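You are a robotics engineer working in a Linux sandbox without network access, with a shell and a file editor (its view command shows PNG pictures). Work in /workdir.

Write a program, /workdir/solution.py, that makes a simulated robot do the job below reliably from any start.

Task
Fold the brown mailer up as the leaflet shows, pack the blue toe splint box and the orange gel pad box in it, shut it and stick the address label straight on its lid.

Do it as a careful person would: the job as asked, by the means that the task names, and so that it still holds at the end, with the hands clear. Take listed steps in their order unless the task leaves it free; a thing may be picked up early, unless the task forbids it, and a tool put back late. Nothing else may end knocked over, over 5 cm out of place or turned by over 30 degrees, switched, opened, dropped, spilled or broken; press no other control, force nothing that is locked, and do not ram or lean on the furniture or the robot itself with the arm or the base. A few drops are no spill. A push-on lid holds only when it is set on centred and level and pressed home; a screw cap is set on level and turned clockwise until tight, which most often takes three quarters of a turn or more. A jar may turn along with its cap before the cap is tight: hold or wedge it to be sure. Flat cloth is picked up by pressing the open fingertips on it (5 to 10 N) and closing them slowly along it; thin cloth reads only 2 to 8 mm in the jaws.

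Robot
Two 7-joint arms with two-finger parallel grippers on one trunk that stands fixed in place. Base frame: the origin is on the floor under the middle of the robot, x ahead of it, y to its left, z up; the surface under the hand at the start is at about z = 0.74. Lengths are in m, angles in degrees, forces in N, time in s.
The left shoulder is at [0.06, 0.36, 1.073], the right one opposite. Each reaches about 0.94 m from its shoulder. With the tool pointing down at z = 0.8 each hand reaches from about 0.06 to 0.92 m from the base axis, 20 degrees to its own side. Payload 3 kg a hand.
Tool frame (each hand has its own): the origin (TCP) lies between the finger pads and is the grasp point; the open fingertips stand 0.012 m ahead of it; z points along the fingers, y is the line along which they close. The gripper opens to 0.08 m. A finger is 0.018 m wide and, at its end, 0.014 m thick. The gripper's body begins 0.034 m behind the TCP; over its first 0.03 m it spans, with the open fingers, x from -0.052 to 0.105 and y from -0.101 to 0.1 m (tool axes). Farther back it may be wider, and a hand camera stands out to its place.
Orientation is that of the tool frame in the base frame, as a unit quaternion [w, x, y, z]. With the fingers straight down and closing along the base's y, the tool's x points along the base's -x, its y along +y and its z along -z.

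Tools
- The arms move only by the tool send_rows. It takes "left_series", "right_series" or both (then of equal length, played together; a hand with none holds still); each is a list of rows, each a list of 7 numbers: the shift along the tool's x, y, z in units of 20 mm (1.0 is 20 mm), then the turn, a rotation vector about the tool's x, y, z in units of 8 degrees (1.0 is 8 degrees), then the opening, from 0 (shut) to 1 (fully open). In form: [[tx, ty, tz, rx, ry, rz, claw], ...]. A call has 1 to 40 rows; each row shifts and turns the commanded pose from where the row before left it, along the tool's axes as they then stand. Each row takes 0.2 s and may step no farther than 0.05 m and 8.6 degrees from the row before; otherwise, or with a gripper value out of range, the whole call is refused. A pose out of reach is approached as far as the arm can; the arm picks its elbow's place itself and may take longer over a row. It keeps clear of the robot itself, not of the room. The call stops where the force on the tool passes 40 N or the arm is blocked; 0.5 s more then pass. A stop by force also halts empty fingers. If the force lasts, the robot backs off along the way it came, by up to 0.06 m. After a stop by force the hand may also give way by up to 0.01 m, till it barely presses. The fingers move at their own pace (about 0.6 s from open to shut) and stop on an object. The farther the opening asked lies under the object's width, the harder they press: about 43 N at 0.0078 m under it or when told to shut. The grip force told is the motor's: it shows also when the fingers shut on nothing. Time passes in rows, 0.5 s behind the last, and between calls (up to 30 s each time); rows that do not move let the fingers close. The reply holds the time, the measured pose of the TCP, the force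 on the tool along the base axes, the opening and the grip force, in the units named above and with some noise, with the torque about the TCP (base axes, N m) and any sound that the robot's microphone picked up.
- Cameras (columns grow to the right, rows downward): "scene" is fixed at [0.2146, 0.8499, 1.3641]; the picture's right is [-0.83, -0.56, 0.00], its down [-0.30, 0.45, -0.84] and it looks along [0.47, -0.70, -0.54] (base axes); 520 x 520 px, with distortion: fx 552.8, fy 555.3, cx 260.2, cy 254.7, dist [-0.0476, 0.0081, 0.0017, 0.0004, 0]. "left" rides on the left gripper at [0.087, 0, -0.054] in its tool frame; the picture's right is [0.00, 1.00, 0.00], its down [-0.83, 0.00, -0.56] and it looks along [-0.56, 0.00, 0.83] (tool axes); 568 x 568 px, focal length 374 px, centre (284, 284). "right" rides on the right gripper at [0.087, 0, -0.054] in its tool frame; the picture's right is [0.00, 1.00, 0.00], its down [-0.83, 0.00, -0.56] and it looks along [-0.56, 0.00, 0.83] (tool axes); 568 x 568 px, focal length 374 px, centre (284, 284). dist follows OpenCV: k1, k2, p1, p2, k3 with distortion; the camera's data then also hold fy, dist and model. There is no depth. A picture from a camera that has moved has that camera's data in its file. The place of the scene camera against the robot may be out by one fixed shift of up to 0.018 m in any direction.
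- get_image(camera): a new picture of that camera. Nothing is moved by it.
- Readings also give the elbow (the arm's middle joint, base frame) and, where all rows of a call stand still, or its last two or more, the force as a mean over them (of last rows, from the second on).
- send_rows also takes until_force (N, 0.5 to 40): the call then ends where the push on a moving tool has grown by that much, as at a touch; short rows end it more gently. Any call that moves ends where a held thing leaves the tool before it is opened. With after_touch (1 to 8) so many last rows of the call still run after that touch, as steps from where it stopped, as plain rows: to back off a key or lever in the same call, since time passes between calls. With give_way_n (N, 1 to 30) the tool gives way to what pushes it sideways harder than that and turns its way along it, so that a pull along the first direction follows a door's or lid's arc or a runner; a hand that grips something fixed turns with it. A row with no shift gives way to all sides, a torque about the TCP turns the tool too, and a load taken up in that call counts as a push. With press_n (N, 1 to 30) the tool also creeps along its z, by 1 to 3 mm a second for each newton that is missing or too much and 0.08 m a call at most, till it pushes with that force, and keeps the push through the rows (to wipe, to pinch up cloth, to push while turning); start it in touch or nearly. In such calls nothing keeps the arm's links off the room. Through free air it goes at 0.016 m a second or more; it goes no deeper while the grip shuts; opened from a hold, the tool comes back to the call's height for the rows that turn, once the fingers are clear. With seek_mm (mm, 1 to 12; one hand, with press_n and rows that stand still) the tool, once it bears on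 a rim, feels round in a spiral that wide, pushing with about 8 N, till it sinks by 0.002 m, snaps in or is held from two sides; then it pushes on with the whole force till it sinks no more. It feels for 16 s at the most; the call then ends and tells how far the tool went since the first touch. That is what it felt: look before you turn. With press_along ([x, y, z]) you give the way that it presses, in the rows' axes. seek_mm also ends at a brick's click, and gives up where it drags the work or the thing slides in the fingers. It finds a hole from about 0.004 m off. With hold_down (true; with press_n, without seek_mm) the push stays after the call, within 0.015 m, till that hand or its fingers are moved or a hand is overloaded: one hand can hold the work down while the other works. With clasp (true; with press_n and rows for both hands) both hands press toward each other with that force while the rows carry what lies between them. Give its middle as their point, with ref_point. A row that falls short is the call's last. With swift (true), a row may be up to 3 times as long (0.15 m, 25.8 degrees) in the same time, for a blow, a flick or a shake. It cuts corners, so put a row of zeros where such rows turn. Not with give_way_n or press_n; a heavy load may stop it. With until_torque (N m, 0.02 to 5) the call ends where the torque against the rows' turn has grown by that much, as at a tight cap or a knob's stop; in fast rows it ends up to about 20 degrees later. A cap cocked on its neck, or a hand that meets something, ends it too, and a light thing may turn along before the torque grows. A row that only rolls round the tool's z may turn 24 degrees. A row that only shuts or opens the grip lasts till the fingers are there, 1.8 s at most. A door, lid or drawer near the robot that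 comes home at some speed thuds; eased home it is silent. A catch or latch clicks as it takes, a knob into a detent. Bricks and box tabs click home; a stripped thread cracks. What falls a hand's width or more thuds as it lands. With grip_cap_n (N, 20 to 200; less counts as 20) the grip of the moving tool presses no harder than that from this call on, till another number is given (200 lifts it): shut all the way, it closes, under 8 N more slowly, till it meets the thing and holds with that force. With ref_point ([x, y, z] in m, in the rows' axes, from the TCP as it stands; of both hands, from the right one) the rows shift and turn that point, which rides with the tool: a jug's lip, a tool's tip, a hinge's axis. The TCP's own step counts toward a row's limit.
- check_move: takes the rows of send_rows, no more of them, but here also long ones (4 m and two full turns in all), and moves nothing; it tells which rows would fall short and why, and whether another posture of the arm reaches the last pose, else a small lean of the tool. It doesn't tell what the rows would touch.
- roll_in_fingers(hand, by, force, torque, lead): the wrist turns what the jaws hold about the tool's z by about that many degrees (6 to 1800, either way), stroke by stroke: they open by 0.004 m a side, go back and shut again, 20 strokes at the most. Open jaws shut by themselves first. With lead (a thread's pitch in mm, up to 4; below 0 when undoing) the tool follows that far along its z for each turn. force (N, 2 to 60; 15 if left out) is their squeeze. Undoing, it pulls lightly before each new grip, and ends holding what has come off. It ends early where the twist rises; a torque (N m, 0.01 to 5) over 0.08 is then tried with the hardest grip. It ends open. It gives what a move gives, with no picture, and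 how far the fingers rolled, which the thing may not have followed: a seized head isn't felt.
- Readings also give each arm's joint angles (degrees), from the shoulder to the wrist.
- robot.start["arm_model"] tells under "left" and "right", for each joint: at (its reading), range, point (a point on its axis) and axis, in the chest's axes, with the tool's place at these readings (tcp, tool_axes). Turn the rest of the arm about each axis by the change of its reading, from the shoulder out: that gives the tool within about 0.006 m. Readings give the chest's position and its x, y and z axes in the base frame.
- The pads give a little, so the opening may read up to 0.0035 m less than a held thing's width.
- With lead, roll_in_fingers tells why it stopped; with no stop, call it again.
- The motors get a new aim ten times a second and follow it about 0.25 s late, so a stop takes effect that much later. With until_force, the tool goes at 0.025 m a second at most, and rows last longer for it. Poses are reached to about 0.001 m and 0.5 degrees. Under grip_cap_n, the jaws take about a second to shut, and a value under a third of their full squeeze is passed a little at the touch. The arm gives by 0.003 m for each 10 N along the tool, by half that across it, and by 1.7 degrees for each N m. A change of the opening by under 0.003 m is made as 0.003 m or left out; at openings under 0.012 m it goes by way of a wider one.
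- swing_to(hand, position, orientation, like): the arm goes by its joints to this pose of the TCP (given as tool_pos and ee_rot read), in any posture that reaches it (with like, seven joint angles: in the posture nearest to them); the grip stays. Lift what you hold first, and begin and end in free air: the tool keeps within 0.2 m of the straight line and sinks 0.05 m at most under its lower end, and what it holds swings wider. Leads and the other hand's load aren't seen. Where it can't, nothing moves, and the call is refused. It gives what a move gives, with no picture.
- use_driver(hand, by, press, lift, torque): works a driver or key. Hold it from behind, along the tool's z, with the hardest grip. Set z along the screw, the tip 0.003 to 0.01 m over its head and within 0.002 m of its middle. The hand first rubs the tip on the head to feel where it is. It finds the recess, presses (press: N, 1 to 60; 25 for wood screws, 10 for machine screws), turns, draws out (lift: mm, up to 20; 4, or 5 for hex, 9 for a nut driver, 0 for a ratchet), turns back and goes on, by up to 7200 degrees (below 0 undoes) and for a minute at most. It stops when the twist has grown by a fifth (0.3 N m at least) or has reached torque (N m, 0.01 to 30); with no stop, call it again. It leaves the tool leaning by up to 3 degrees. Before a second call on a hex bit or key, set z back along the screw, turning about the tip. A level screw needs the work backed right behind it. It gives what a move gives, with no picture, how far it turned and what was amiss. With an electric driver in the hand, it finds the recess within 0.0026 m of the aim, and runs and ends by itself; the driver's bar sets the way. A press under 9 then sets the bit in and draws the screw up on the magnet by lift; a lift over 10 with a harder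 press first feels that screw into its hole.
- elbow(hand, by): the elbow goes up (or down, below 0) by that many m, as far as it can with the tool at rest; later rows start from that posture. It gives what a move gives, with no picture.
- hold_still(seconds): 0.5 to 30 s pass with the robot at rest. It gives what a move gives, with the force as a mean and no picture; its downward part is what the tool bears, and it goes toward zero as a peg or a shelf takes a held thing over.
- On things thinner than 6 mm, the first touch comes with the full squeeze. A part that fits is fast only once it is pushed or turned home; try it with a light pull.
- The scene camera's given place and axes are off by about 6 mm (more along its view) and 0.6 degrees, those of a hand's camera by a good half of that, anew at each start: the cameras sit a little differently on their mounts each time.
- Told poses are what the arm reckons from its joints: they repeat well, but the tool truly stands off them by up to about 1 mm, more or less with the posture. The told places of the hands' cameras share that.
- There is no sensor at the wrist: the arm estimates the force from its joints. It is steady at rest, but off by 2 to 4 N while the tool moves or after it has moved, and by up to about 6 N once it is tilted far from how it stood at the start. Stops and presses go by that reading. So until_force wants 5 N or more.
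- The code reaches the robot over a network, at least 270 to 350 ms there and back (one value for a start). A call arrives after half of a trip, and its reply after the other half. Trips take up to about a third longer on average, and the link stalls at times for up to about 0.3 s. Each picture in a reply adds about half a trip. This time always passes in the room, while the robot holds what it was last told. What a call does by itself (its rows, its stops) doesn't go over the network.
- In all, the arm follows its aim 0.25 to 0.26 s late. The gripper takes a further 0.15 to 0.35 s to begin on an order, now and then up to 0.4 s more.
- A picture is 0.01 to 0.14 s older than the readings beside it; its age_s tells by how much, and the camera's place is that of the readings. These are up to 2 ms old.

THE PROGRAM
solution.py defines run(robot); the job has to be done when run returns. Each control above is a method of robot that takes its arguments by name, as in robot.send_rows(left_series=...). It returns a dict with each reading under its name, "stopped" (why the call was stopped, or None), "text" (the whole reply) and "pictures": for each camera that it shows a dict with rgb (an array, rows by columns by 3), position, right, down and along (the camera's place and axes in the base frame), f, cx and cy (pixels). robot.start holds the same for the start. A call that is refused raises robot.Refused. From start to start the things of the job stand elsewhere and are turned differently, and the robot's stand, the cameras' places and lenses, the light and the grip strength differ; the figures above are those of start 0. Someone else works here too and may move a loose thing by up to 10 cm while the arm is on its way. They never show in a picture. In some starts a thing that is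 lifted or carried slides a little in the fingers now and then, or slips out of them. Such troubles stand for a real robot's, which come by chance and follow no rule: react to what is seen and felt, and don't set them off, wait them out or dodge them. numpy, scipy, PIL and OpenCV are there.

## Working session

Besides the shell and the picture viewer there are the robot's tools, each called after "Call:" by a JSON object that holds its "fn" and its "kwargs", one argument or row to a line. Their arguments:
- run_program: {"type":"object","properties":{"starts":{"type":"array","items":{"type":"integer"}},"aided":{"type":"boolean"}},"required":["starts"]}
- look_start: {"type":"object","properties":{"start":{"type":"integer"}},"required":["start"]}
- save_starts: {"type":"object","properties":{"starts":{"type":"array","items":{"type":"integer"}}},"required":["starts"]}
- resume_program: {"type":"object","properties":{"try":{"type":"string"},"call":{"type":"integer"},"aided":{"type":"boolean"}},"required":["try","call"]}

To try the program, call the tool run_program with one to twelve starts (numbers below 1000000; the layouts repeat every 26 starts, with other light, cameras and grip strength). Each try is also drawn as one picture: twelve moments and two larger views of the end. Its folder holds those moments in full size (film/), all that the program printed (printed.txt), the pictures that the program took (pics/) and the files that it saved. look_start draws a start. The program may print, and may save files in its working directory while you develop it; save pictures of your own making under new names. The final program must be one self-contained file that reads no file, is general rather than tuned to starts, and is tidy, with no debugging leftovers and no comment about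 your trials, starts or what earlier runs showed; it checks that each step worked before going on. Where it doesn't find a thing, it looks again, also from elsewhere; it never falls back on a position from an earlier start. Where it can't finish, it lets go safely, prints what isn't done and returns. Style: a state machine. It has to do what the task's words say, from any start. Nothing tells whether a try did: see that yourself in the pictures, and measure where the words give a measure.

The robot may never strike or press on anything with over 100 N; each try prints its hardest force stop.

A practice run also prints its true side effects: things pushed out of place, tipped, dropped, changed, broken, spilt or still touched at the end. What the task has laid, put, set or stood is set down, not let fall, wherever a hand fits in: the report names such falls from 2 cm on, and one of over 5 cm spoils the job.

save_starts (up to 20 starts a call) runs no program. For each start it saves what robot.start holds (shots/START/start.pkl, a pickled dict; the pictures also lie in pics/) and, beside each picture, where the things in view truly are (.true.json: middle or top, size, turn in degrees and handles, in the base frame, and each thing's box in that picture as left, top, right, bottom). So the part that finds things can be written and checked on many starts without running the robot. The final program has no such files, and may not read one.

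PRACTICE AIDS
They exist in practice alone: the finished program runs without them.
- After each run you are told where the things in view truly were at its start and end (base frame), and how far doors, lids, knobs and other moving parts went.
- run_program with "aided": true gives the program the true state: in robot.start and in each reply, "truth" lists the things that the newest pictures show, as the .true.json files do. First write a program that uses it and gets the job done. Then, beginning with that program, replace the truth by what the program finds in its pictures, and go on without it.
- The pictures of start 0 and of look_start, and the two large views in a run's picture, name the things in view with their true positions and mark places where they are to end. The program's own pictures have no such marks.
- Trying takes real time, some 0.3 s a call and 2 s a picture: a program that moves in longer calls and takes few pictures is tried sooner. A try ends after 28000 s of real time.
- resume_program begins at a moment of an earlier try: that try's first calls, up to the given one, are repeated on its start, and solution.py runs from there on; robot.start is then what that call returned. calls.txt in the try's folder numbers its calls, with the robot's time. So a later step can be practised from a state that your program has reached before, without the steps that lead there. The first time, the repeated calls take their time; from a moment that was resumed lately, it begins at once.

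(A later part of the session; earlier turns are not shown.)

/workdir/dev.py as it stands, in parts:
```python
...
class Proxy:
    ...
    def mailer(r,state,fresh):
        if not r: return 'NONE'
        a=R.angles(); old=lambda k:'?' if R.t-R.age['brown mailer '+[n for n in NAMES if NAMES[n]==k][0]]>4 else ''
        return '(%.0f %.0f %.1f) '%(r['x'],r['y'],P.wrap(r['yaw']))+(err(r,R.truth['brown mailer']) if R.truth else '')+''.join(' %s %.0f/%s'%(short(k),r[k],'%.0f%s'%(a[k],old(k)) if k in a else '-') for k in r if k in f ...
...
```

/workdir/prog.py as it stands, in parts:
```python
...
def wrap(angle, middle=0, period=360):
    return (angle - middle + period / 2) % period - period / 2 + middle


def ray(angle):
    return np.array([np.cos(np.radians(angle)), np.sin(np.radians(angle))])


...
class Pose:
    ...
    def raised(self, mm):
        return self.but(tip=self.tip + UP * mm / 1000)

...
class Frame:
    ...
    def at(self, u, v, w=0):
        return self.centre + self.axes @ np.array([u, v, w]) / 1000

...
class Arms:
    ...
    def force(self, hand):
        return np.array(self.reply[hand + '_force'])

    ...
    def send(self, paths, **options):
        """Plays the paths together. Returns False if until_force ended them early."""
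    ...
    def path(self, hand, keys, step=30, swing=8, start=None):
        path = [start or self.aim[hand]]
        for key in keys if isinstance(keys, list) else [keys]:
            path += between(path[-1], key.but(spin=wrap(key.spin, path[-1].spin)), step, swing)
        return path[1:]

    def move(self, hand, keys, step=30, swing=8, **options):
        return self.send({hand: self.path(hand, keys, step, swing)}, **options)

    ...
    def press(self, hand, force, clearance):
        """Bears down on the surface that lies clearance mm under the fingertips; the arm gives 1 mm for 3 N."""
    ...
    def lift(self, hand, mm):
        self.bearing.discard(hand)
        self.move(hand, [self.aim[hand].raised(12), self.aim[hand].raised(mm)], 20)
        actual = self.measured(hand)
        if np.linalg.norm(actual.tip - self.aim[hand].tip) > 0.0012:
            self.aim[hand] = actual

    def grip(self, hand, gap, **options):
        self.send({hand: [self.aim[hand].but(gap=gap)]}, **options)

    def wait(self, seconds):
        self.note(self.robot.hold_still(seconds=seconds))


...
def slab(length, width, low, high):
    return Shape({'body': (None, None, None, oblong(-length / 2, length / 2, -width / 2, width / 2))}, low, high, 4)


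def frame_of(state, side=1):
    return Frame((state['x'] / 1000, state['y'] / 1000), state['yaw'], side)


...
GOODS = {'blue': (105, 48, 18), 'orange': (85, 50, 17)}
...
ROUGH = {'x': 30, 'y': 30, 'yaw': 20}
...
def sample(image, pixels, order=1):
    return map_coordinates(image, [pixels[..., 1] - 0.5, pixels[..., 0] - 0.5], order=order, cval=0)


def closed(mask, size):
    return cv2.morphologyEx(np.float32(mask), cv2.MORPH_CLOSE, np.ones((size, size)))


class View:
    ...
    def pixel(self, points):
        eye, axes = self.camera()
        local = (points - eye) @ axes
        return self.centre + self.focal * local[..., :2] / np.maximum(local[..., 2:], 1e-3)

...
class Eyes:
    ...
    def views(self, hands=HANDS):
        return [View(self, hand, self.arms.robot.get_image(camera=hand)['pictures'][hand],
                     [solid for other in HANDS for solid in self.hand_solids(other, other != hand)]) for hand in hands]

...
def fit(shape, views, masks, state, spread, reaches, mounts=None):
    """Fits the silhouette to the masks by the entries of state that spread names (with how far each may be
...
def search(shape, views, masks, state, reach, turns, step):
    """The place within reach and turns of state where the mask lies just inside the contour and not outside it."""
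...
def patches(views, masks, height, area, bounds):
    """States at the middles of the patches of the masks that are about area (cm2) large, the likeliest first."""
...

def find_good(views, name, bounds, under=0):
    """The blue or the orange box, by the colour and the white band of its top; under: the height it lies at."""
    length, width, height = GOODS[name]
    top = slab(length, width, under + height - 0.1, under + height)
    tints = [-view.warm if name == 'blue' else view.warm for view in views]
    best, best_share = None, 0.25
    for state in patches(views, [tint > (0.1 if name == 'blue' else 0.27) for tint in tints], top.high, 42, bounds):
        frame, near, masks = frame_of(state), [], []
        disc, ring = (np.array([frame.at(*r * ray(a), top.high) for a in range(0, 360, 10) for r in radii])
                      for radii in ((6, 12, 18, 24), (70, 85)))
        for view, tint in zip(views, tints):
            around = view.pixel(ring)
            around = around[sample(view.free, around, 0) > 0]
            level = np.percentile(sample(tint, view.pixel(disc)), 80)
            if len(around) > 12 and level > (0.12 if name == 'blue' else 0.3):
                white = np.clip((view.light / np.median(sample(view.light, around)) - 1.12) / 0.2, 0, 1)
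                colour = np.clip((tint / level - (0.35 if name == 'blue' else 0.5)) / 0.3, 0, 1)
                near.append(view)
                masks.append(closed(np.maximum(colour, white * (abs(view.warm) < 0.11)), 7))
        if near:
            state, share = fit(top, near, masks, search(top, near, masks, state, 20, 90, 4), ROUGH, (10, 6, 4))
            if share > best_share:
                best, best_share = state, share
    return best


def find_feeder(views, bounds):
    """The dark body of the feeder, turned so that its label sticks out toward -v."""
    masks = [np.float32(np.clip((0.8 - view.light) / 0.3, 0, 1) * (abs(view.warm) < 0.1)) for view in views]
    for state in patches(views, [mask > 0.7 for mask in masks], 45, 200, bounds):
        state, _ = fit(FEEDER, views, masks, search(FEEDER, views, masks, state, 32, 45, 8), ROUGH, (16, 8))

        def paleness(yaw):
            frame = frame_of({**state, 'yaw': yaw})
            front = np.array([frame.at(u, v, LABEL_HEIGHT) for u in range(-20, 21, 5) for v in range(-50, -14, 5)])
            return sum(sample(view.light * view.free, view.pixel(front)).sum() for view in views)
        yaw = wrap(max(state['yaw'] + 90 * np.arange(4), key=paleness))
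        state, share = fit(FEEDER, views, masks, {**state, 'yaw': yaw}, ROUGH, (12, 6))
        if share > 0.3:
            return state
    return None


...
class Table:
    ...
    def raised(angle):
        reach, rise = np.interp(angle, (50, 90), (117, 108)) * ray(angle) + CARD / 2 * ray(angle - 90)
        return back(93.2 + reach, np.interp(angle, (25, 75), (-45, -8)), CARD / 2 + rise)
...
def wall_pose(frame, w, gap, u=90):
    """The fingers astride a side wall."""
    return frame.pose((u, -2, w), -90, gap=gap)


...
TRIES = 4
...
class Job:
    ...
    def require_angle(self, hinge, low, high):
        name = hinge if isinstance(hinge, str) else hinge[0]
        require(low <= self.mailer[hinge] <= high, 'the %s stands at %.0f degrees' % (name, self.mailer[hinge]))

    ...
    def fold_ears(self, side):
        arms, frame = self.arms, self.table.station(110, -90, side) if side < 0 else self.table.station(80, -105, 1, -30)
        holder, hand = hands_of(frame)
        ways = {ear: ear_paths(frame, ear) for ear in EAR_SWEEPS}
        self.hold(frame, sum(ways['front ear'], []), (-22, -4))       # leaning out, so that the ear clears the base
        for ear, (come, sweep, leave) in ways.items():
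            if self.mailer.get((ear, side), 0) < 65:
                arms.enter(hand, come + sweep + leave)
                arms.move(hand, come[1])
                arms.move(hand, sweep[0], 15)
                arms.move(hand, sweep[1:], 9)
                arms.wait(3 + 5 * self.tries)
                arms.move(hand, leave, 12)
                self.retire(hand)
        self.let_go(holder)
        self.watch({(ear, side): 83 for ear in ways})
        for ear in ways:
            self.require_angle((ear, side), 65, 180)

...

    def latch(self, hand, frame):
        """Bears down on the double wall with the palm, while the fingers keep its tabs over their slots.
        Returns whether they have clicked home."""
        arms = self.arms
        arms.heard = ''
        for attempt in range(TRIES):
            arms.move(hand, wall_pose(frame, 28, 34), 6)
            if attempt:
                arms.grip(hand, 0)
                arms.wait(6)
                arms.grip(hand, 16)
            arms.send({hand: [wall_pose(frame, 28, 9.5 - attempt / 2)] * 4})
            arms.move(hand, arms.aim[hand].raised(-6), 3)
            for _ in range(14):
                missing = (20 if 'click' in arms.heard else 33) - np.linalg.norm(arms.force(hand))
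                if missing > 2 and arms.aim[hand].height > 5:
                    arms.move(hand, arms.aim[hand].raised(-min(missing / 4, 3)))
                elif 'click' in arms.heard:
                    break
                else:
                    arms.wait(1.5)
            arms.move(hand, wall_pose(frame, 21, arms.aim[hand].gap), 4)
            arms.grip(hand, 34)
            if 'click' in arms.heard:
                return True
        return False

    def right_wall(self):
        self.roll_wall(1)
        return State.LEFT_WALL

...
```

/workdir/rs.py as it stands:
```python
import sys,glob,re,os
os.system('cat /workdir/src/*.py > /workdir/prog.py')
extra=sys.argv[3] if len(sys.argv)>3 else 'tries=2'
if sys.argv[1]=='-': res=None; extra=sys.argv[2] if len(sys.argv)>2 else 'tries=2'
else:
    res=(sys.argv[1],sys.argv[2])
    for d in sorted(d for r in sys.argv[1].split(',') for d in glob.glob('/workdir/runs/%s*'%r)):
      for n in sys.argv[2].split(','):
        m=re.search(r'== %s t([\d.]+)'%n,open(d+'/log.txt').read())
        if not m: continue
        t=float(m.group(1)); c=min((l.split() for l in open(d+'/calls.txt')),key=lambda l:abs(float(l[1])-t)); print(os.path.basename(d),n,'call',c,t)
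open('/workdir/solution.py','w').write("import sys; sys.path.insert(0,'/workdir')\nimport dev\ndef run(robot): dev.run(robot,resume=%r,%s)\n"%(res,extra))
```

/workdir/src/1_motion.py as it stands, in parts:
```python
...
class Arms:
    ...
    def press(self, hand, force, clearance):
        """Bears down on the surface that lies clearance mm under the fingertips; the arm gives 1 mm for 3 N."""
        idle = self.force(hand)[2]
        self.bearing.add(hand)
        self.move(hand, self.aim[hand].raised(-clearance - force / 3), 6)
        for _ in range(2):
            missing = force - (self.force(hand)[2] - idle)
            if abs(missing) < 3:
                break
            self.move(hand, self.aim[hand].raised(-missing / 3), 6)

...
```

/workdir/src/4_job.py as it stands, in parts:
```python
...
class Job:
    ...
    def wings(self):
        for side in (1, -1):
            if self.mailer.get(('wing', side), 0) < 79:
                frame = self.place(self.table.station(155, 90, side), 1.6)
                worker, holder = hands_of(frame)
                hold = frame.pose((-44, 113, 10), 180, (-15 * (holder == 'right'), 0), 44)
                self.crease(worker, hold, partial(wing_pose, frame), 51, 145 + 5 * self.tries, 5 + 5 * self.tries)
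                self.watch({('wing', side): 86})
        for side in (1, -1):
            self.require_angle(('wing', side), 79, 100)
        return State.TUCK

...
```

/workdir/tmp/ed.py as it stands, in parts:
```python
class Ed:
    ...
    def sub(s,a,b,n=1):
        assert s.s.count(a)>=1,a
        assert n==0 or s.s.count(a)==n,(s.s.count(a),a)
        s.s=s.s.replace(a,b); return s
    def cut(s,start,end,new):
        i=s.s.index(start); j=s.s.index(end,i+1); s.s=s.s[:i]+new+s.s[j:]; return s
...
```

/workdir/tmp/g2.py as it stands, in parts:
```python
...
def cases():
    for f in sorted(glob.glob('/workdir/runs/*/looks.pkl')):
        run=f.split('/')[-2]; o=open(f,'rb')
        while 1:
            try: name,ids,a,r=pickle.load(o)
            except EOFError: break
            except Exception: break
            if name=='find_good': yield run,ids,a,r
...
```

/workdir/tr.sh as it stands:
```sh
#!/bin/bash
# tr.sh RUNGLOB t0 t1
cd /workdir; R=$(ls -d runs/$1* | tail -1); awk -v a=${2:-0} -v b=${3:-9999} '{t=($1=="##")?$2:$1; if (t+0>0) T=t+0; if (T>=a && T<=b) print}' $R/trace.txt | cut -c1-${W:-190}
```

```bash
cd /workdir; cat data.py; sed -n 1,40p v8.py; ls runs | tail -32 | tr '\n' ' '; for d in runs/*; do n=$(ls $d/views 2>/dev/null | wc -l); [ $n -gt 0 ] && echo -n "$(basename $d):$n "; done
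```

```text
import pickle, glob, numpy as np
def load(k):
    d,t=pickle.load(open(glob.glob('/workdir/runs/06[67]_start%d/survey.pkl'%k)[0],'rb')); return d,t
FLAT={'left inner wall':(-161.1,0),'left wall top':(-154.3,0),'left outer wall':(-93.2,0),'right inner wall':(161.1,0),'right wall top':(154.3,0),'right outer wall':(93.2,0),'lid':(0,117.9),'tuck flap':(0,227),'back wall':(0,56.5),'front wall':(0,-56.5)}
def true_pose(t):
    P=[(0,0)];Q=[t['brown mailer']['centre'][:2]]
    for k,v in FLAT.items():
        if 'brown mailer '+k in t: P.append(v); Q.append(t['brown mailer '+k]['pivot'][:2])
    P=np.array(P)/1000;Q=np.array(Q); a=(P-P.mean(0))@[1,1j]; b=(Q-Q.mean(0))@[1,1j]; r=(b*a.conj()).sum(); r/=abs(r)
    c=Q.mean(0)@[1,1j]-r*(P.mean(0)@[1,1j]); return np.array([c.real,c.imag]),np.degrees(np.angle(r))
from vis import *
def poses(r):
    o={}
    for h in HANDS:
        q=r[h+'_ee_rot']; R=Rot.from_quat([*q[1:],q[0]]).as_matrix(); o[h]=Pose(np.array(r[h+'_tool_pos'])+0.012*R[:,2],*spin_lean(R),r[h+'_opening']*1000)
    return o
def views(k):
    d,t=load(k); mount={h:np.zeros(6) for h in HANDS}; white={}
    return [View(h,p,poses(r),mount,white) for h,p,r in d],t,mount
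def save(ims,cols=4,size=480):
    ims=[cv2.resize(i,(size,size),interpolation=cv2.INTER_AREA) for i in ims]; ims+=[ims[0]*0]*(-len(ims)%cols); cv2.imwrite('/workdir/tmp/a.png',np.vstack([np.hstack(ims[i:i+cols]) for i in range(0,len(ims),cols)]))
from lib import CAMP,CAMR
def cam_pose(p,gap=80):
    R=np.array([p['right'],p['down'],p['along']]).T@CAMR.T; return Pose(np.array(p['position'])-R@CAMP+0.012*R[:,2],*spin_lean(R),gap)
def views(k,mount=None):
    d,t=load(k); mount=mount or {h:np.zeros(6) for h in HANDS}; white={}
    return [View(h,p,{'left':cam_pose(d[i//2*2][1]),'right':cam_pose(d[i//2*2+1][1])},mount,white) for i,(h,p,r) in enumerate(d)],t,mount
import prog as P, numpy as np, time
from data import load,true_pose,cam_pose,wrap
class FakeArms:
    def opening(s,h): return 80
    def measured(s,h): q=s.poses[h]; return P.Pose(q.tip,q.spin,q.lean,80)
def views(k):
    d,t=load(k); A=FakeArms(); E=P.Eyes(A); V=[]
    for i,(h,p,r) in enumerate(d):
        A.poses={'left':cam_pose(d[i//2*2][1]),'right':cam_pose(d[i//2*2+1][1])}
        V.append(P.View(E,h,p,[x for o in P.HANDS for x in E.hand_solids(o,o!=h)])); V[-1].rgb=p['rgb']
    return V,t,E
def err(s,t,m=180): return 'NONE' if not s else '%4.1f %4.1f %4.1f'%(s['x']-t['centre'][0]*1000,s['y']-t['centre'][1]*1000,(s['yaw']-t['yaw']+m/2)%m-m/2)
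if __name__=='__main__':
  for k in range(13):
    V,t,E=views(k); c,yaw=true_pose(t); t0=time.time(); T={'centre':c,'yaw':yaw}
    W=V[:2]+V[8:10]; s=P.search(P.MAILER,W,[v.brown for v in W],{'x':620,'y':60,'yaw':0},264,180,12)
    W=V[:6]+V[8:10]; m=[v.brown for v in W]
    s,q=P.fit(P.MAILER,W,m,s,P.ROUGH,(24,12)); s,q=P.fit(P.MAILER,W,m,s,P.ROUGH,(12,6,4,3),E.mount)
    e=P.table_edge(V[:4],0,np.arange(.3,.56,.001),np.arange(-.4,.5,.004)); l=P.table_edge([V[8]],1,np.arange(.5,.95,.002),np.arange(e+.03,e+.6,.004))
    B=(e,e+.55,-.7,l or .7); f=P.find_feeder([V[1],V[9]],B)
    print(k,err(s,T,360),'q%.2f e%.3f l%.3f'%(q,e,l or 0),'|',' | '.join(err(P.find_good(W,n,B),t[N]) for n,N,i in (('blue','blue toe splint box',10),('orange','orange gel pad box',12)) for W in ([V[0],V[8]],[V[i]])),'|',err(f and P.find_label([V[11]],f),t['address label'],360),'|',err(P.track_mailer(V[6:8],{**s,'x':s['x']+60,'y':s['y']-70,'yaw':s['yaw']+15},[],[]),T,360),'%.1fs'%(time.time()-t0))
064_start9 065_start9 066_start0 066_start1 067_start10 067_start11 067_start12 067_start2 067_start3 067_start4 067_start5 067_start6 067_start7 067_start8 067_start9 068_start9 069_start9 070_start9 071_start9 072_start9 073_start9 074_start9 075_start9 076_start9 077_start0 077_start1 077_start3 077_start4 078_start0 079_start0 080_start0 081_start0 068_start9:17 069_start9:5 072_start9:11 073_start9:9 074_start9:9 075_start9:18 076_start9:67 077_start0:53 077_start1:45 077_start3:49 077_start4:58 078_start0:6 079_start0:1 080_start0:15 081_start0:44 
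```

```bash
cd /workdir; cat > tmp/g3.py <<'E'
import sys,pickle,glob,os,numpy as np,cv2
sys.path.insert(0,'/workdir'); sys.path.insert(0,'/workdir/tmp')
import prog as P, vv, g2, v8
from prog import *
def new(views, name, bounds, under=0):
    length, width, height = GOODS[name]
    box = slab(length, width, under, under + height)
    tints = [-view.warm if name == 'blue' else view.warm for view in views]
    best, best_share = None, 0.25
    for state in patches(views, [tint > (0.1 if name == 'blue' else 0.27) for tint in tints], box.high, 42, bounds):
        frame, near, masks = frame_of(state), [], []
        disc, ring = (np.array([frame.at(*r * ray(a), box.high) for a in range(0, 360, 10) for r in radii])
                      for radii in ((6, 12, 18, 24), (70, 85)))
        for view, tint in zip(views, tints):
            around = view.pixel(ring)
            around = around[sample(view.free, around, 0) > 0]
            level = np.percentile(sample(tint, view.pixel(disc)), PCT)
            if len(around) > 12 and level > (0.12 if name == 'blue' else 0.3):
                white = np.clip((view.light / np.median(sample(view.light, around)) - 1.12) / 0.2, 0, 1)
                floor = np.median(sample(tint, around))
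                colour = np.clip(((tint - floor) / (level - floor + 1e-3) - (A if name == 'blue' else B)) / C, 0, 1)
                near.append(view)
                masks.append(closed(np.maximum(colour, white * (abs(view.warm) < 0.11)), 7))
        if near:
            state, share = fit(box, near, masks, search(box, near, masks, state, 20, 90, 4), ROUGH, (10, 6, 4))
            if share > best_share:
                best, best_share = state, share
    return best and {**best,'q':best_share}
C_=[]
for run,ids,a,r in g2.cases():
    V=[vv.view(run,i) for i in ids]; t=V[-1].truth.get(g2.G[a[0]]); C_.append(('%s %s'%(run,ids),V,a,t))
for k in range(13):
    V,t,E=v8.views(k)
    for n,i in (('blue',10),('orange',12)):
        for W,l in (([V[0],V[8]],'s'),([V[i]],'n')): C_.append(('S%d%s'%(k,l),W,(n,(.38,1,-.7,.72)),t[g2.G[n]]))
def e(s,t): return None if not s else (np.hypot(s['x']-t['centre'][0]*1000,s['y']-t['centre'][1]*1000),abs(wrap(s['yaw']-t['yaw'],0,180)),s.get('q',0))
rows={}
for label,f,par in (('old',P.find_good,(0,0,0,0)),('a',new,(80,.35,.5,.3)),('b',new,(90,.15,.3,.2)),('c',new,(90,.1,.2,.15))):
    PCT,A,B,C=par; res=[e(f(V,*a),t) for _,V,a,t in C_]; rows[label]=res
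    ok=np.array([r for r in res if r]); print(label,'none',[C_[i][0] for i,r in enumerate(res) if not r],'mean',ok.mean(0).round(2),'p90',np.percentile(ok,90,0).round(1),'max',ok.max(0).round(1),'minq',np.sort(ok[:,2])[:4].round(2))
for i,c in enumerate(C_):
    if any(r[i] and (r[i][0]>4 or r[i][1]>3) for r in rows.values()): print(c[0],c[2][0],len(c[2]),[r[i] and tuple(np.round(r[i],1).tolist()) for r in rows.values()])
E
OMP_NUM_THREADS=1 python3 tmp/g3.py
```

```text
old none ['081_start0 [23]', '081_start0 [26]'] mean [3.3  0.51 0.  ] p90 [5.8 1.2 0. ] max [13.   1.9  0. ] minq [0. 0. 0. 0.]
a none ['081_start0 [23]', '081_start0 [26]'] mean [3.22 0.43 0.63] p90 [6.1 1.  0.8] max [7.7 2.3 1. ] minq [0.32 0.41 0.42 0.44]
b none ['081_start0 [26]'] mean [2.92 0.42 0.79] p90 [5.1 0.9 1. ] max [7.5 1.8 1. ] minq [0.47 0.47 0.47 0.48]
c none ['081_start0 [26]'] mean [2.83 0.47 0.84] p90 [5.1 1.  1. ] max [7.6 1.9 1. ] minq [0.47 0.49 0.49 0.49]
068_start9 [1, 3] orange 2 [(5.7, 0.2, 0.0), (6.5, 0.0, 0.8), (5.8, 0.0, 0.9), (5.6, 0.2, 0.9)]
068_start9 [10] blue 2 [(1.7, 0.3, 0.0), (4.3, 0.3, 0.5), (3.9, 0.3, 0.5), (3.7, 0.3, 0.5)]
076_start9 [1, 3] blue 2 [(2.2, 0.0, 0.0), (4.9, 0.1, 0.5), (3.7, 0.0, 0.7), (3.6, 0.0, 0.8)]
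076_start9 [1, 3] orange 2 [(6.2, 0.3, 0.0), (6.1, 0.1, 0.9), (5.3, 0.0, 0.9), (5.1, 0.2, 1.0)]
076_start9 [10] blue 2 [(1.8, 0.2, 0.0), (4.4, 0.3, 0.5), (4.0, 0.3, 0.5), (3.8, 0.3, 0.5)]
076_start9 [55] orange 2 [(5.8, 0.5, 0.0), (2.1, 0.5, 0.4), (1.3, 0.4, 0.7), (1.1, 0.3, 0.8)]
077_start0 [1, 3] blue 2 [(13.0, 0.2, 0.0), (1.8, 0.0, 0.5), (3.9, 0.5, 0.7), (4.4, 1.3, 0.8)]
077_start3 [1, 3] blue 2 [(5.6, 0.3, 0.0), (5.7, 0.4, 0.4), (5.9, 0.5, 0.9), (6.2, 0.7, 0.9)]
077_start3 [1, 3] orange 2 [(4.0, 0.6, 0.0), (3.4, 1.1, 0.6), (2.9, 1.2, 0.9), (2.9, 1.8, 0.9)]
077_start3 [12] blue 2 [(1.3, 0.4, 0.0), (4.1, 0.4, 0.8), (3.3, 0.1, 0.8), (1.3, 0.2, 0.9)]
077_start4 [1, 3] orange 2 [(9.7, 0.8, 0.0), (5.4, 0.5, 0.7), (5.8, 0.1, 0.8), (5.8, 0.4, 0.9)]
077_start4 [10] orange 2 [(6.8, 0.5, 0.0), (2.9, 1.0, 0.5), (0.2, 0.4, 0.5), (0.5, 0.3, 0.7)]
081_start0 [22] blue 2 [(1.7, 0.2, 0.0), (4.9, 0.3, 0.5), (2.2, 0.7, 0.6), (1.6, 0.7, 0.8)]
081_start0 [27] blue 2 [(1.8, 0.0, 0.0), (4.6, 0.1, 0.5), (3.8, 0.7, 0.7), (1.9, 0.5, 0.8)]
081_start0 [28] blue 2 [(4.5, 0.1, 0.0), (2.2, 0.1, 0.5), (2.1, 0.1, 0.5), (2.0, 0.1, 0.5)]
081_start0 [32] orange 2 [(6.5, 0.5, 0.0), (1.3, 0.6, 0.5), (1.4, 0.5, 0.5), (1.5, 0.5, 0.5)]
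S0s blue 2 [(12.9, 0.2, 0.0), (1.7, 0.0, 0.5), (3.8, 0.4, 0.7), (4.4, 1.2, 0.8)]
S0n blue 2 [(4.3, 0.5, 0.0), (7.1, 0.0, 0.5), (6.9, 0.0, 0.5), (6.7, 0.1, 0.5)]
S0n orange 2 [(5.1, 0.8, 0.0), (6.2, 0.2, 0.5), (4.3, 1.6, 0.8), (4.1, 0.7, 0.9)]
S2s blue 2 [(4.0, 0.9, 0.0), (7.0, 0.8, 0.3), (4.9, 0.6, 0.5), (5.0, 0.6, 0.5)]
S2s orange 2 [(5.0, 0.3, 0.0), (5.8, 0.2, 0.8), (6.3, 0.0, 0.9), (6.3, 0.5, 0.9)]
S2n orange 2 [(3.7, 0.2, 0.0), (4.0, 0.1, 0.8), (4.6, 0.3, 0.8), (4.9, 0.8, 0.8)]
S3s blue 2 [(5.7, 0.3, 0.0), (5.7, 0.3, 0.5), (6.0, 0.5, 0.8), (6.3, 0.6, 0.9)]
S3s orange 2 [(4.1, 0.5, 0.0), (3.1, 1.0, 0.6), (2.8, 1.4, 0.9), (2.9, 1.9, 0.9)]
S4s orange 2 [(9.8, 0.8, 0.0), (5.3, 0.5, 0.7), (5.7, 0.0, 0.8), (5.7, 0.3, 0.9)]
S4n orange 2 [(6.5, 0.7, 0.0), (1.9, 0.5, 0.5), (2.8, 0.5, 0.7), (3.2, 0.6, 0.7)]
S5s blue 2 [(3.8, 0.5, 0.0), (4.5, 0.4, 0.7), (4.1, 0.3, 0.8), (4.0, 0.1, 0.9)]
S5s orange 2 [(3.1, 0.6, 0.0), (4.4, 0.5, 0.7), (3.7, 0.3, 0.8), (3.5, 0.5, 0.9)]
S6s blue 2 [(4.6, 0.7, 0.0), (4.6, 0.6, 0.7), (4.4, 0.5, 0.8), (4.6, 0.5, 0.9)]
S6n blue 2 [(1.3, 1.2, 0.0), (6.2, 1.1, 0.6), (2.0, 1.3, 0.7), (0.6, 0.5, 0.8)]
S6s orange 2 [(8.2, 0.8, 0.0), (6.9, 0.8, 0.7), (7.5, 1.1, 0.8), (7.6, 1.5, 0.9)]
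S6n orange 2 [(3.1, 0.6, 0.0), (3.3, 0.4, 0.7), (3.7, 1.4, 0.8), (4.7, 1.0, 0.5)]
S7s blue 2 [(4.6, 0.5, 0.0), (3.6, 0.6, 0.6), (4.1, 0.9, 0.7), (4.0, 1.1, 0.7)]
S7n blue 2 [(4.9, 0.2, 0.0), (7.7, 0.5, 0.8), (4.1, 0.3, 0.8), (4.4, 0.3, 0.8)]
S7n orange 2 [(4.6, 0.3, 0.0), (6.3, 0.2, 0.5), (4.8, 1.8, 0.8), (4.7, 1.1, 0.9)]
S8s blue 2 [(5.6, 0.4, 0.0), (4.6, 0.4, 0.6), (4.3, 0.2, 0.6), (4.3, 0.0, 0.7)]
S8n blue 2 [(4.7, 0.5, 0.0), (5.0, 0.4, 0.7), (4.5, 0.0, 0.9), (4.5, 0.3, 0.9)]
S8s orange 2 [(4.1, 0.1, 0.0), (4.1, 0.5, 0.6), (2.7, 0.7, 0.7), (3.0, 0.0, 0.7)]
S8n orange 2 [(5.0, 0.1, 0.0), (6.3, 0.0, 0.5), (4.4, 0.4, 0.8), (4.4, 0.0, 0.9)]
S9n blue 2 [(2.8, 0.0, 0.0), (6.1, 0.1, 0.5), (5.0, 0.0, 0.8), (4.0, 0.0, 0.9)]
S9s orange 2 [(5.8, 0.1, 0.0), (6.5, 0.0, 0.8), (5.6, 0.0, 0.9), (5.5, 0.2, 0.9)]
S9n orange 2 [(3.3, 0.1, 0.0), (4.1, 0.1, 1.0), (3.8, 0.1, 1.0), (3.7, 0.1, 1.0)]
S10s orange 2 [(0.5, 0.7, 0.0), (6.0, 1.8, 0.5), (3.4, 0.6, 0.8), (2.4, 0.2, 0.9)]
S11s blue 2 [(4.5, 0.3, 0.0), (3.1, 0.5, 0.7), (1.2, 0.1, 0.9), (0.9, 0.0, 0.9)]
S11n blue 2 [(3.7, 0.0, 0.0), (4.2, 0.1, 0.5), (3.5, 0.3, 0.5), (3.1, 1.4, 0.7)]
S11s orange 2 [(4.1, 0.5, 0.0), (5.2, 0.0, 0.5), (4.2, 0.2, 0.8), (3.9, 0.0, 0.9)]
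S11n orange 2 [(4.0, 1.6, 0.0), (3.0, 2.3, 0.5), (2.5, 0.1, 0.5), (2.5, 0.1, 0.8)]
```

```bash
cd /workdir; cat > tmp/e1.py <<'E'
import sys; sys.path.insert(0,'/workdir/tmp')
from ed import Ed
with Ed('src/2_vision.py') as e:
    e.cut('def find_good(','def find_feeder(','''def find_good(views, name, bounds, under=0):
    """The blue or the orange box, by its colour and the white band on its top; under: the height it lies at."""
    length, width, height = GOODS[name]
    box = slab(length, width, under, under + height)
    sense, least, faintest = (-1, 0.1, 0.1) if name == 'blue' else (1, 0.27, 0.3)
    tints = [sense * view.warm for view in views]
    best, best_share = None, 0.3
    for state in patches(views, [tint > least for tint in tints], box.high, 42, bounds):
        frame, near, masks = frame_of(state), [], []
        disc, ring = (np.array([frame.at(*r * ray(a), box.high) for a in range(0, 360, 10) for r in radii])
                      for radii in ((6, 12, 18, 24), (70, 85)))
        for view, tint in zip(views, tints):
            around = view.pixel(ring)
            around = around[sample(view.free, around, 0) > 0]
            level = np.percentile(sample(tint, view.pixel(disc)), 90)
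            if len(around) > 12 and level > least + 0.03:
                floor, light = (np.median(sample(image, around)) for image in (tint, view.light))
                colour = np.clip(((tint - floor) / max(level - floor, 0.05) - faintest) / 0.15, 0, 1)
                white = np.clip((view.light / light - 1.12) / 0.2, 0, 1) * (abs(view.warm) < 0.11)
                near.append(view)
                masks.append(closed(np.maximum(colour, white), 7))
        if near:
            state, share = fit(box, near, masks, search(box, near, masks, state, 20, 90, 4), ROUGH, (10, 6, 4))
            if share > best_share:
                best, best_share = state, share
    return best


''')
with Ed('src/4_job.py') as e:
    e.cut('    def latch(self','    def right_wall(self','''    def latch(self, hand, frame):
        """Squeezes the double wall flat and bears down on it with the palm, while the fingers keep its tabs
        over their slots. Returns whether they have clicked home."""
        arms = self.arms
        arms.heard = ''
        for attempt in range(TRIES):
            arms.move(hand, wall_pose(frame, 28, 34), 6)
            arms.grip(hand, 0)
            arms.wait(6)
            arms.grip(hand, 16)
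            arms.send({hand: [wall_pose(frame, 28, 9 - attempt / 2)] * 4})
            arms.move(hand, arms.aim[hand].raised(-6), 3)
            for _ in range(11):
                missing = 33 - np.linalg.norm(arms.force(hand))
                if 'click' in arms.heard:
                    break
                if missing > 2 and arms.aim[hand].height > 5:
                    arms.move(hand, arms.aim[hand].raised(-min(missing / 4, 3)))
                else:
                    arms.wait(2)
            arms.move(hand, wall_pose(frame, 21, arms.aim[hand].gap), 4)
            arms.grip(hand, 34)
            if 'click' in arms.heard:
                arms.press(hand, 18, 2)
                arms.lift(hand, 12)
                return True
        return False

''')
    e.sub("if self.mailer.get((ear, side), 0) < 65:","if self.mailer.get((ear, side), 0) < (70 if self.tries > 1 else 58):")
    e.sub("self.require_angle((ear, side), 65, 180)","self.require_angle((ear, side), 58, 180)")
E
python3 tmp/e1.py; cat tmp/ed.py; cat src/*.py > prog.py; sed -i "s/for label,f,par in (('old'.*/for label,f,par in (('now',P.find_good,(0,0,0,0)),):/; /^for i,c in enumerate/,\$d" tmp/g3.py; OMP_NUM_THREADS=1 python3 tmp/g3.py; grep -n "pin\|press" runs/077_start4/log.txt | head; cat runs/077_start4/log.txt | cut -c1-200 | head -60
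```

```text
class Ed:
    def __init__(s,p): s.p='/workdir/'+p; s.s=open(s.p).read()
    def sub(s,a,b,n=1):
        assert s.s.count(a)>=1,a
        assert n==0 or s.s.count(a)==n,(s.s.count(a),a)
        s.s=s.s.replace(a,b); return s
    def cut(s,start,end,new):
        i=s.s.index(start); j=s.s.index(end,i+1); s.s=s.s[:i]+new+s.s[j:]; return s
    def __enter__(s): return s
    def __exit__(s,t,*a):
        if t is None: open(s.p,'w').write(s.s)
now none ['081_start0 [26]'] mean [2.82 0.45 0.  ] p90 [5.1 1.1 0. ] max [7.6 1.8 0. ] minq [0. 0. 0. 0.]
57:744 PRINT Not done: roll the right wall in; roll the left wall in; pack the toe splint box; pack the gel pad box; shut the lid; lay the label on the lid; press the label down.
== SURVEY t0.0 real 0 
  19 good l1,l3 q0.87 0.1s blue e(-1.1 1.6 0.6)
  19 good l1,l3 q0.79/0.78 0.2s orange e(-6.5 3.1 -1.2)
  19 feeder r2,r4 q0.38/0.41 0.1s (693 -431 -106.7)
== CLEAR t18.6 real 30 edge 0.450 left 0.598 lane 0.10
  24 good l9 q0.74 0.1s orange e(-1.4 1.1 0.5)
  27 good l10 q0.45 0.0s orange e(-6.4 2.2 -0.5)
  45 good l11 q0.76 0.1s orange e(-1.3 0.4 1.2)
  48 good l12 q0.97 0.1s blue e(0.2 -0.2 -0.3)
  51 good l13 q0.58 0.1s blue e(0.3 0.1 -1.3)
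  65 TEXT stopped in row 4 (left hand): the force on the tool changed by as much as was asked; the commanded pose now lies on the row's line, as far along as the tool got
  70 good l14 q0.87 0.1s blue e(0.8 0.2 0.8)
== WINGS t69.7 real 95 
  78 track r15 q0.99 0.1s (573 -92 -81.0) e(-0.4 -0.4 -0.0)
  93 track r16 q0.99 0.1s (587 79 178.9) e(-0.7 -0.1 -0.1)
  116 track r17 q0.95 0.1s (618 98 88.0) e(-0.2 -0.1 -0.0)
  123 track r18 q0.98 0.1s (619 97 88.0) e(-0.4 0.4 -0.0)
  127 track r19 q1.00 0.1s (609 100 90.5) e(0.0 -0.4 -0.5)
  139 TEXT stopped in row 3 (right hand): the force on the tool passed its limit at 40 N (the readings are from after the stop); the commanded pose is now the measured one
139 PRINT Could not crease the wings of the lid: a hand was stopped: stopped in row 3 (right hand): the force on the tool passed its limit at 40 N (t.
== WINGS1 t147.8 real 234 
  151 track l20,r21 q0.98 0.1s (609 100 90.5) e(-0.3 0.7 -0.5)
  159 track l22 q0.96 0.1s (609 100 90.5) e(0.2 0.1 -0.5)
  195 track l23,r24 q0.99 0.1s (609 99 90.5) e(-0.6 0.4 -0.5) Rwing 92/92
  204 track r25 q1.00 0.1s (610 99 90.6) e(-0.4 -0.1 -0.4)
  240 track l26,r27 q0.99 0.2s (610 99 90.5) e(-0.8 -0.1 0.5) Lwing 91/92
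== TUCK t239.8 real 375 
  246 track r28 q1.00 0.1s (610 99 90.5) e(-0.6 -0.0 -0.5)
  260 track r29 q0.92 0.1s (486 110 -1.2) e(-0.6 -0.4 -0.2)
  271 track r30 q0.76 0.1s (483 100 -0.2) e(0.1 0.2 -0.2)
  288 track l31 q0.98 0.1s (484 102 -0.3) e(-0.5 0.0 -0.3)
  326 track l32,r33 q0.98 0.2s (480 100 -2.8) e(-0.0 0.1 0.2) tuck 98/96
== BACK_WALL t325.8 real 504 
  334 track l34 q0.98 0.1s (480 101 -2.9) e(-0.7 0.6 0.1)
  405 track l35,r36 q0.99 0.2s (482 99 -2.5) e(0.1 0.0 -0.5) tuck 46/49 back 81/81 lid -59/-59
== FRONT_WALL t404.8 real 661 
  414 track r37 q0.78 0.1s (483 98 -2.5) e(-0.1 0.5 0.5)
  469 track l38,r39 q0.99 0.2s (484 102 -4.5) e(-0.2 0.3 -0.5) front 78/78
== LEFT_EARS t469.0 real 767 
  478 track l40 q0.99 0.1s (484 103 -4.5) e(-0.4 0.6 -0.5)
  552 track l41,r42 q0.99 0.2s (561 97 -90.7) e(0.1 0.4 0.3) Lbear 81/77 Lfear 87/86
== RIGHT_EARS t551.5 real 956 
  558 track r43 q0.97 0.1s (561 98 -90.7) e(-0.3 0.7 0.3)
  628 track l44,r45 q0.99 0.2s (531 132 -104.0) e(0.1 0.0 0.0) Rbear 79/79 Rfear 90/87
== RIGHT_WALL t628.3 real 1150 
  635 track r46 q0.99 0.1s (531 132 -104.0) e(0.4 -0.4 0.0)
  684 TEXT stopped in row 1 (right hand): the force on the tool passed its limit at 41 N (the readings are from after the stop); the commanded pose is now the measured one
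684 PRINT Could not roll the right wall in: a hand was stopped: stopped in row 1 (right hand): the force on the tool passed its limit at 41 N (t.
== RIGHT_WALL1 t694.9 real 1341 
  702 track l47,r48 q0.24/0.58 0.6s NONE
  711 track l47,r48,l49,r50,l51,r52 q0.43/0.47 1.2s NONE
711 PRINT Could not roll the right wall in: the mailer is not in sight.
== RIGHT_WALL2 t718.2 real 1370 
  728 track l53,r54 q0.32/0.58 0.6s NONE
  737 track l53,r54,l55,r56,l57,r58 q0.29/0.27 1.2s NONE
737 PRINT Could not roll the right wall in: the mailer is not in sight.
744 PRINT Not done: roll the right wall in; roll the left wall in; pack the toe splint box; pack the gel pad box; shut the lid; lay the label on the lid; press the label down.
END t744.5 real 1401 front=79 back=77 lid=-61 tuck=48 Rfear=86 Rbear=79 Rwing=91 Router=52 Rtop=38 Rinner=72 Lfear=86 Lbear=76 Lwing=92 Louter=1 Ltop=1 Linner=1
```

```bash
cd /workdir; ./tr.sh 077_start4 118 200; cat runs/077_start4/printed.txt | head -20
```

```text
 120.8  L15 (123 1 10) F(-1 -2 -1) g80.0 J3,36,10,119,-14,26,-68 R15 (-220 56 270) F(-0 1 -0) g80.0
 122.3  L3 (124 0 3) F(1 3 13) g80.0 M(619 98 88 t0)
 123.4  L1 (124 0 3) F(2 4 20) g80.0 M(619 97 88 t0)
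##   123 track r18 q0.98 0.1s (619 97 88.0) e(-0.4 0.4 -0.0)
 125.4  L3 (125 15 3) F(-1 -8 14) g79.0 M(611 100 90 t0)
 126.7  L2 (123 4 24) F(0 -1 -2) g80.0 M(609 100 91 t0)
##   127 track r19 q1.00 0.1s (609 100 90.5) e(0.0 -0.4 -0.5)
 129.2  L5 (124 7 121) F(2 -1 1) g80.0 J-1,20,15,126,-9,36,-70 R5 (-219 56 270) F(-0 1 -0) g80.0
 131.8  L0 (219 48 270) F(-1 -2 -1) g80.0 J-0,-5,5,132,0,53,-85
 133.6  R0 (-220 52 270) F(1 -0 0) g80.0 J18,4,8,121,-1,55,-64
 135.7  R0 (-44 113 120) F(1 -0 0) g80.0 J25,24,17,124,10,25,-60
 137.7  R6 (-43 114 10) F(2 0 1) g44.3 J26,39,16,121,9,12,-61
 139.0  R3 (-44 114 6) F(1 1 1) g44.3 M(609 99 91 t0)
##   139 TEXT stopped in row 3 (right hand): the force on the tool passed its limit at 40 N (the readings are from after the stop); the commanded pose is now the measured one
## 139 PRINT Could not crease the wings of the lid: a hand was stopped: stopped in row 3 (right hand): the force on the tool passed its limit at 40 N (t.
 140.9  L1 (220 48 270) F(-1 -3 -2) g80.0
 142.2  L2 (220 48 270) F(-1 -3 -2) g80.0
 143.2  R1 (-44 114 6) F(1 1 0) g44.3
 147.8  R18 (-60 114 200) F(1 0 0) g44.3 J31,16,12,117,-4,48,-45
## == WINGS1 t147.8 real 234 
 149.5  L2 (220 48 270) F(1 -2 -2) g80.0 R2 (-60 114 200) F(1 0 0) g80.0
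 151.2  R0 (-220 52 270) F(1 0 0) g80.0 J20,4,6,121,-0,55,-64
##   151 track l20,r21 q0.98 0.1s (609 100 90.5) e(-0.3 0.7 -0.5)
 154.6  R0 (-44 113 120) F(0 -1 -1) g80.0 J26,23,16,124,12,24,-61
 156.6  R6 (-44 113 9) F(0 -0 -0) g44.1 J27,39,16,120,10,14,-62
 158.1  R3 (-44 113 5) F(-3 3 17) g43.7 M(609 100 91 t0)
 159.2  R1 (-44 113 5) F(-4 4 20) g43.7
##   159 track l22 q0.96 0.1s (609 100 90.5) e(0.2 0.1 -0.5)
 162.4  L0 (150 192 120) F(-1 -1 -2) g80.0 J8,-5,5,160,56,30,-126
 164.1  L4 (150 192 11) F(-1 -1 -1) g0.0 J1,19,14,151,80,20,-154 R4 (-44 113 5) F(-3 4 20) g43.7
 166.4  L7 (150 193 -20) F(-1 0 2) g0.0 R7 (-44 113 5) F(-4 4 20) g43.7
 167.7  L2 (135 193 -15) F(8 1 -3) g0.0 R2 (-44 112 5) F(-5 3 20) g43.7 M(610 100 91 t0)
 172.8  L21 (53 193 23) F(2 -0 -0) g0.0 J16,21,10,144,40,31,-102 R21 (-44 112 5) F(-4 2 20) g43.7 Rwing=154 M(610 99 91 t0)
 183.7 wait R0 (-44 112 5) F(-4 2 19) g43.7
 186.9  L12 (113 193 36) F(-2 -1 -1) g0.0 J7,15,13,152,57,24,-125 R12 (-44 112 5) F(-4 2 20) g43.9 Rwing=92
 188.2  R2 (-45 114 25) F(1 -1 -1) g44.1
 190.6  L5 (114 192 120) F(-1 -1 -0) g79.6 J7,-2,10,156,43,35,-110 R5 (-44 113 120) F(0 0 -1) g80.0 J24,24,18,124,11,25,-60
 192.8  L0 (220 49 270) F(-0 1 -1) g79.6 J-1,-5,6,132,0,53,-86
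 195.4  R0 (-219 52 270) F(-1 -0 1) g80.0 J23,4,3,121,-0,55,-64
##   195 track l23,r24 q0.99 0.1s (609 99 90.5) e(-0.6 0.4 -0.5) Rwing 92/92
 198.9  L0 (45 113 120) F(-0 0 -0) g79.6 J1,11,24,140,-9,30,-56
Could not crease the wings of the lid: a hand was stopped: stopped in row 3 (right hand): the force on the tool passed its limit at 40 N (t.
Could not roll the right wall in: a hand was stopped: stopped in row 1 (right hand): the force on the tool passed its limit at 41 N (t.
Could not roll the right wall in: the mailer is not in sight.
Could not roll the right wall in: the mailer is not in sight.
Not done: roll the right wall in; roll the left wall in; pack the toe splint box; pack the gel pad box; shut the lid; lay the label on the lid; press the label down.
```

```bash
cd /workdir; cat > tmp/e1.py <<'E'
import sys; sys.path.insert(0,'/workdir/tmp')
from ed import Ed
with Ed('src/1_motion.py') as e:
    e.sub("raised(-clearance - force / 3), 6)","raised(-clearance - force / 3), 2.5)")
    e.sub("raised(-missing / 3), 6)","raised(-missing / 3), 2.5)")
with Ed('src/4_job.py') as e:
    e.sub("""            if self.mailer.get(('wing', side), 0) < 79:
""","""            angle = self.mailer.get(('wing', side), 0)
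            if angle < 79:
""")
    e.sub("51, 145 + 5 * self.tries, 5 + 5 * self.tries)","51, 151 if angle > 50 else 145, 5)")
E
python3 tmp/e1.py; ./mk.sh 9 10; python3 rs.py - tries=3; nproc
```

```text
9 lane 0.10 t 932 pics 57 {'blue': '11,8'} l124>(51 52)+0 c55 r29 0.4s | l124>(155 0)+171 c68 r0 0.0s | l124>(155 0)+71 c83 r0 0.0s | l124>(32 0)-90 c83 r0 0.0s
     WIl0 WIr-0 WIr16 WIl8 WIl0 WIr-0 WIl21 WIr-1 WIl0 WIr-0 TUl0 TUr-0 TUr12 TUl44 TUl0 TUr-0 BAr33 BAl10 BAl0 BAr-0 FRl8 FRr-24 FRl0 FRr-0 LEr54 LEl1 LEl0 LEl-2 LEl0 LE
     WINGS limit left 7 10,-5,8,167,68,27,-136 96
     WINGS AA 51 r.wrist/l6 L17,26,8,145,-22,10,-44 R54,27,-4,131,55,32,-90 147
     FRONT_WALL left lid 6 cam 318
     LEFT_EARS HH 10 body/block 402
     RIGHT_EARS HH 10 block/body 472
     PACK_BLUE left lid 6 fing+ 709
     PACK_ORANGE left lid 6 fing+ 742
     SHUT AA 51 l.body/w L5,8,16,141,63,35,-34 R28,45,6,99,71,32,-120 801
     LABEL right lid 4 pad- 884
10 lane 0.14 t 942 pics 59 {'blue': '15,82', 'orange': '-9,98'} l124>(155 0)+175 c31 r0 0.0s | l124>(155 0)+75 c60 r0 0.0s | l124>(32 0)-90 c61 r0 0.0s
     WIl0 WIr-0 WIr7 WIl8 WIl0 WIr-0 WIl23 WIr-6 WIl0 WIr-0 TUl0 TUr-0 TUr4 TUl45 TUl0 TUr-0 BAr28 BAl-5 BAl0 BAr-0 FRl11 FRr-5 FRl0 FRr-0 LEr28 LEl-0 LEl0 LEl3 LEl0 LEr-
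     WINGS AA 51 r.wrist/l6 L7,28,11,140,-23,13,-50 R56,34,-8,118,51,38,-85 161
     FRONT_WALL left lid 6 cam 332
     LEFT_EARS HH 10 body/block 416
     RIGHT_EARS HH 10 block/body 486
     PACK_BLUE left lid 6 fing+ 723
     PACK_ORANGE left lid 6 fing+ 752
     LABEL right lid 3 pad- 894
2
```

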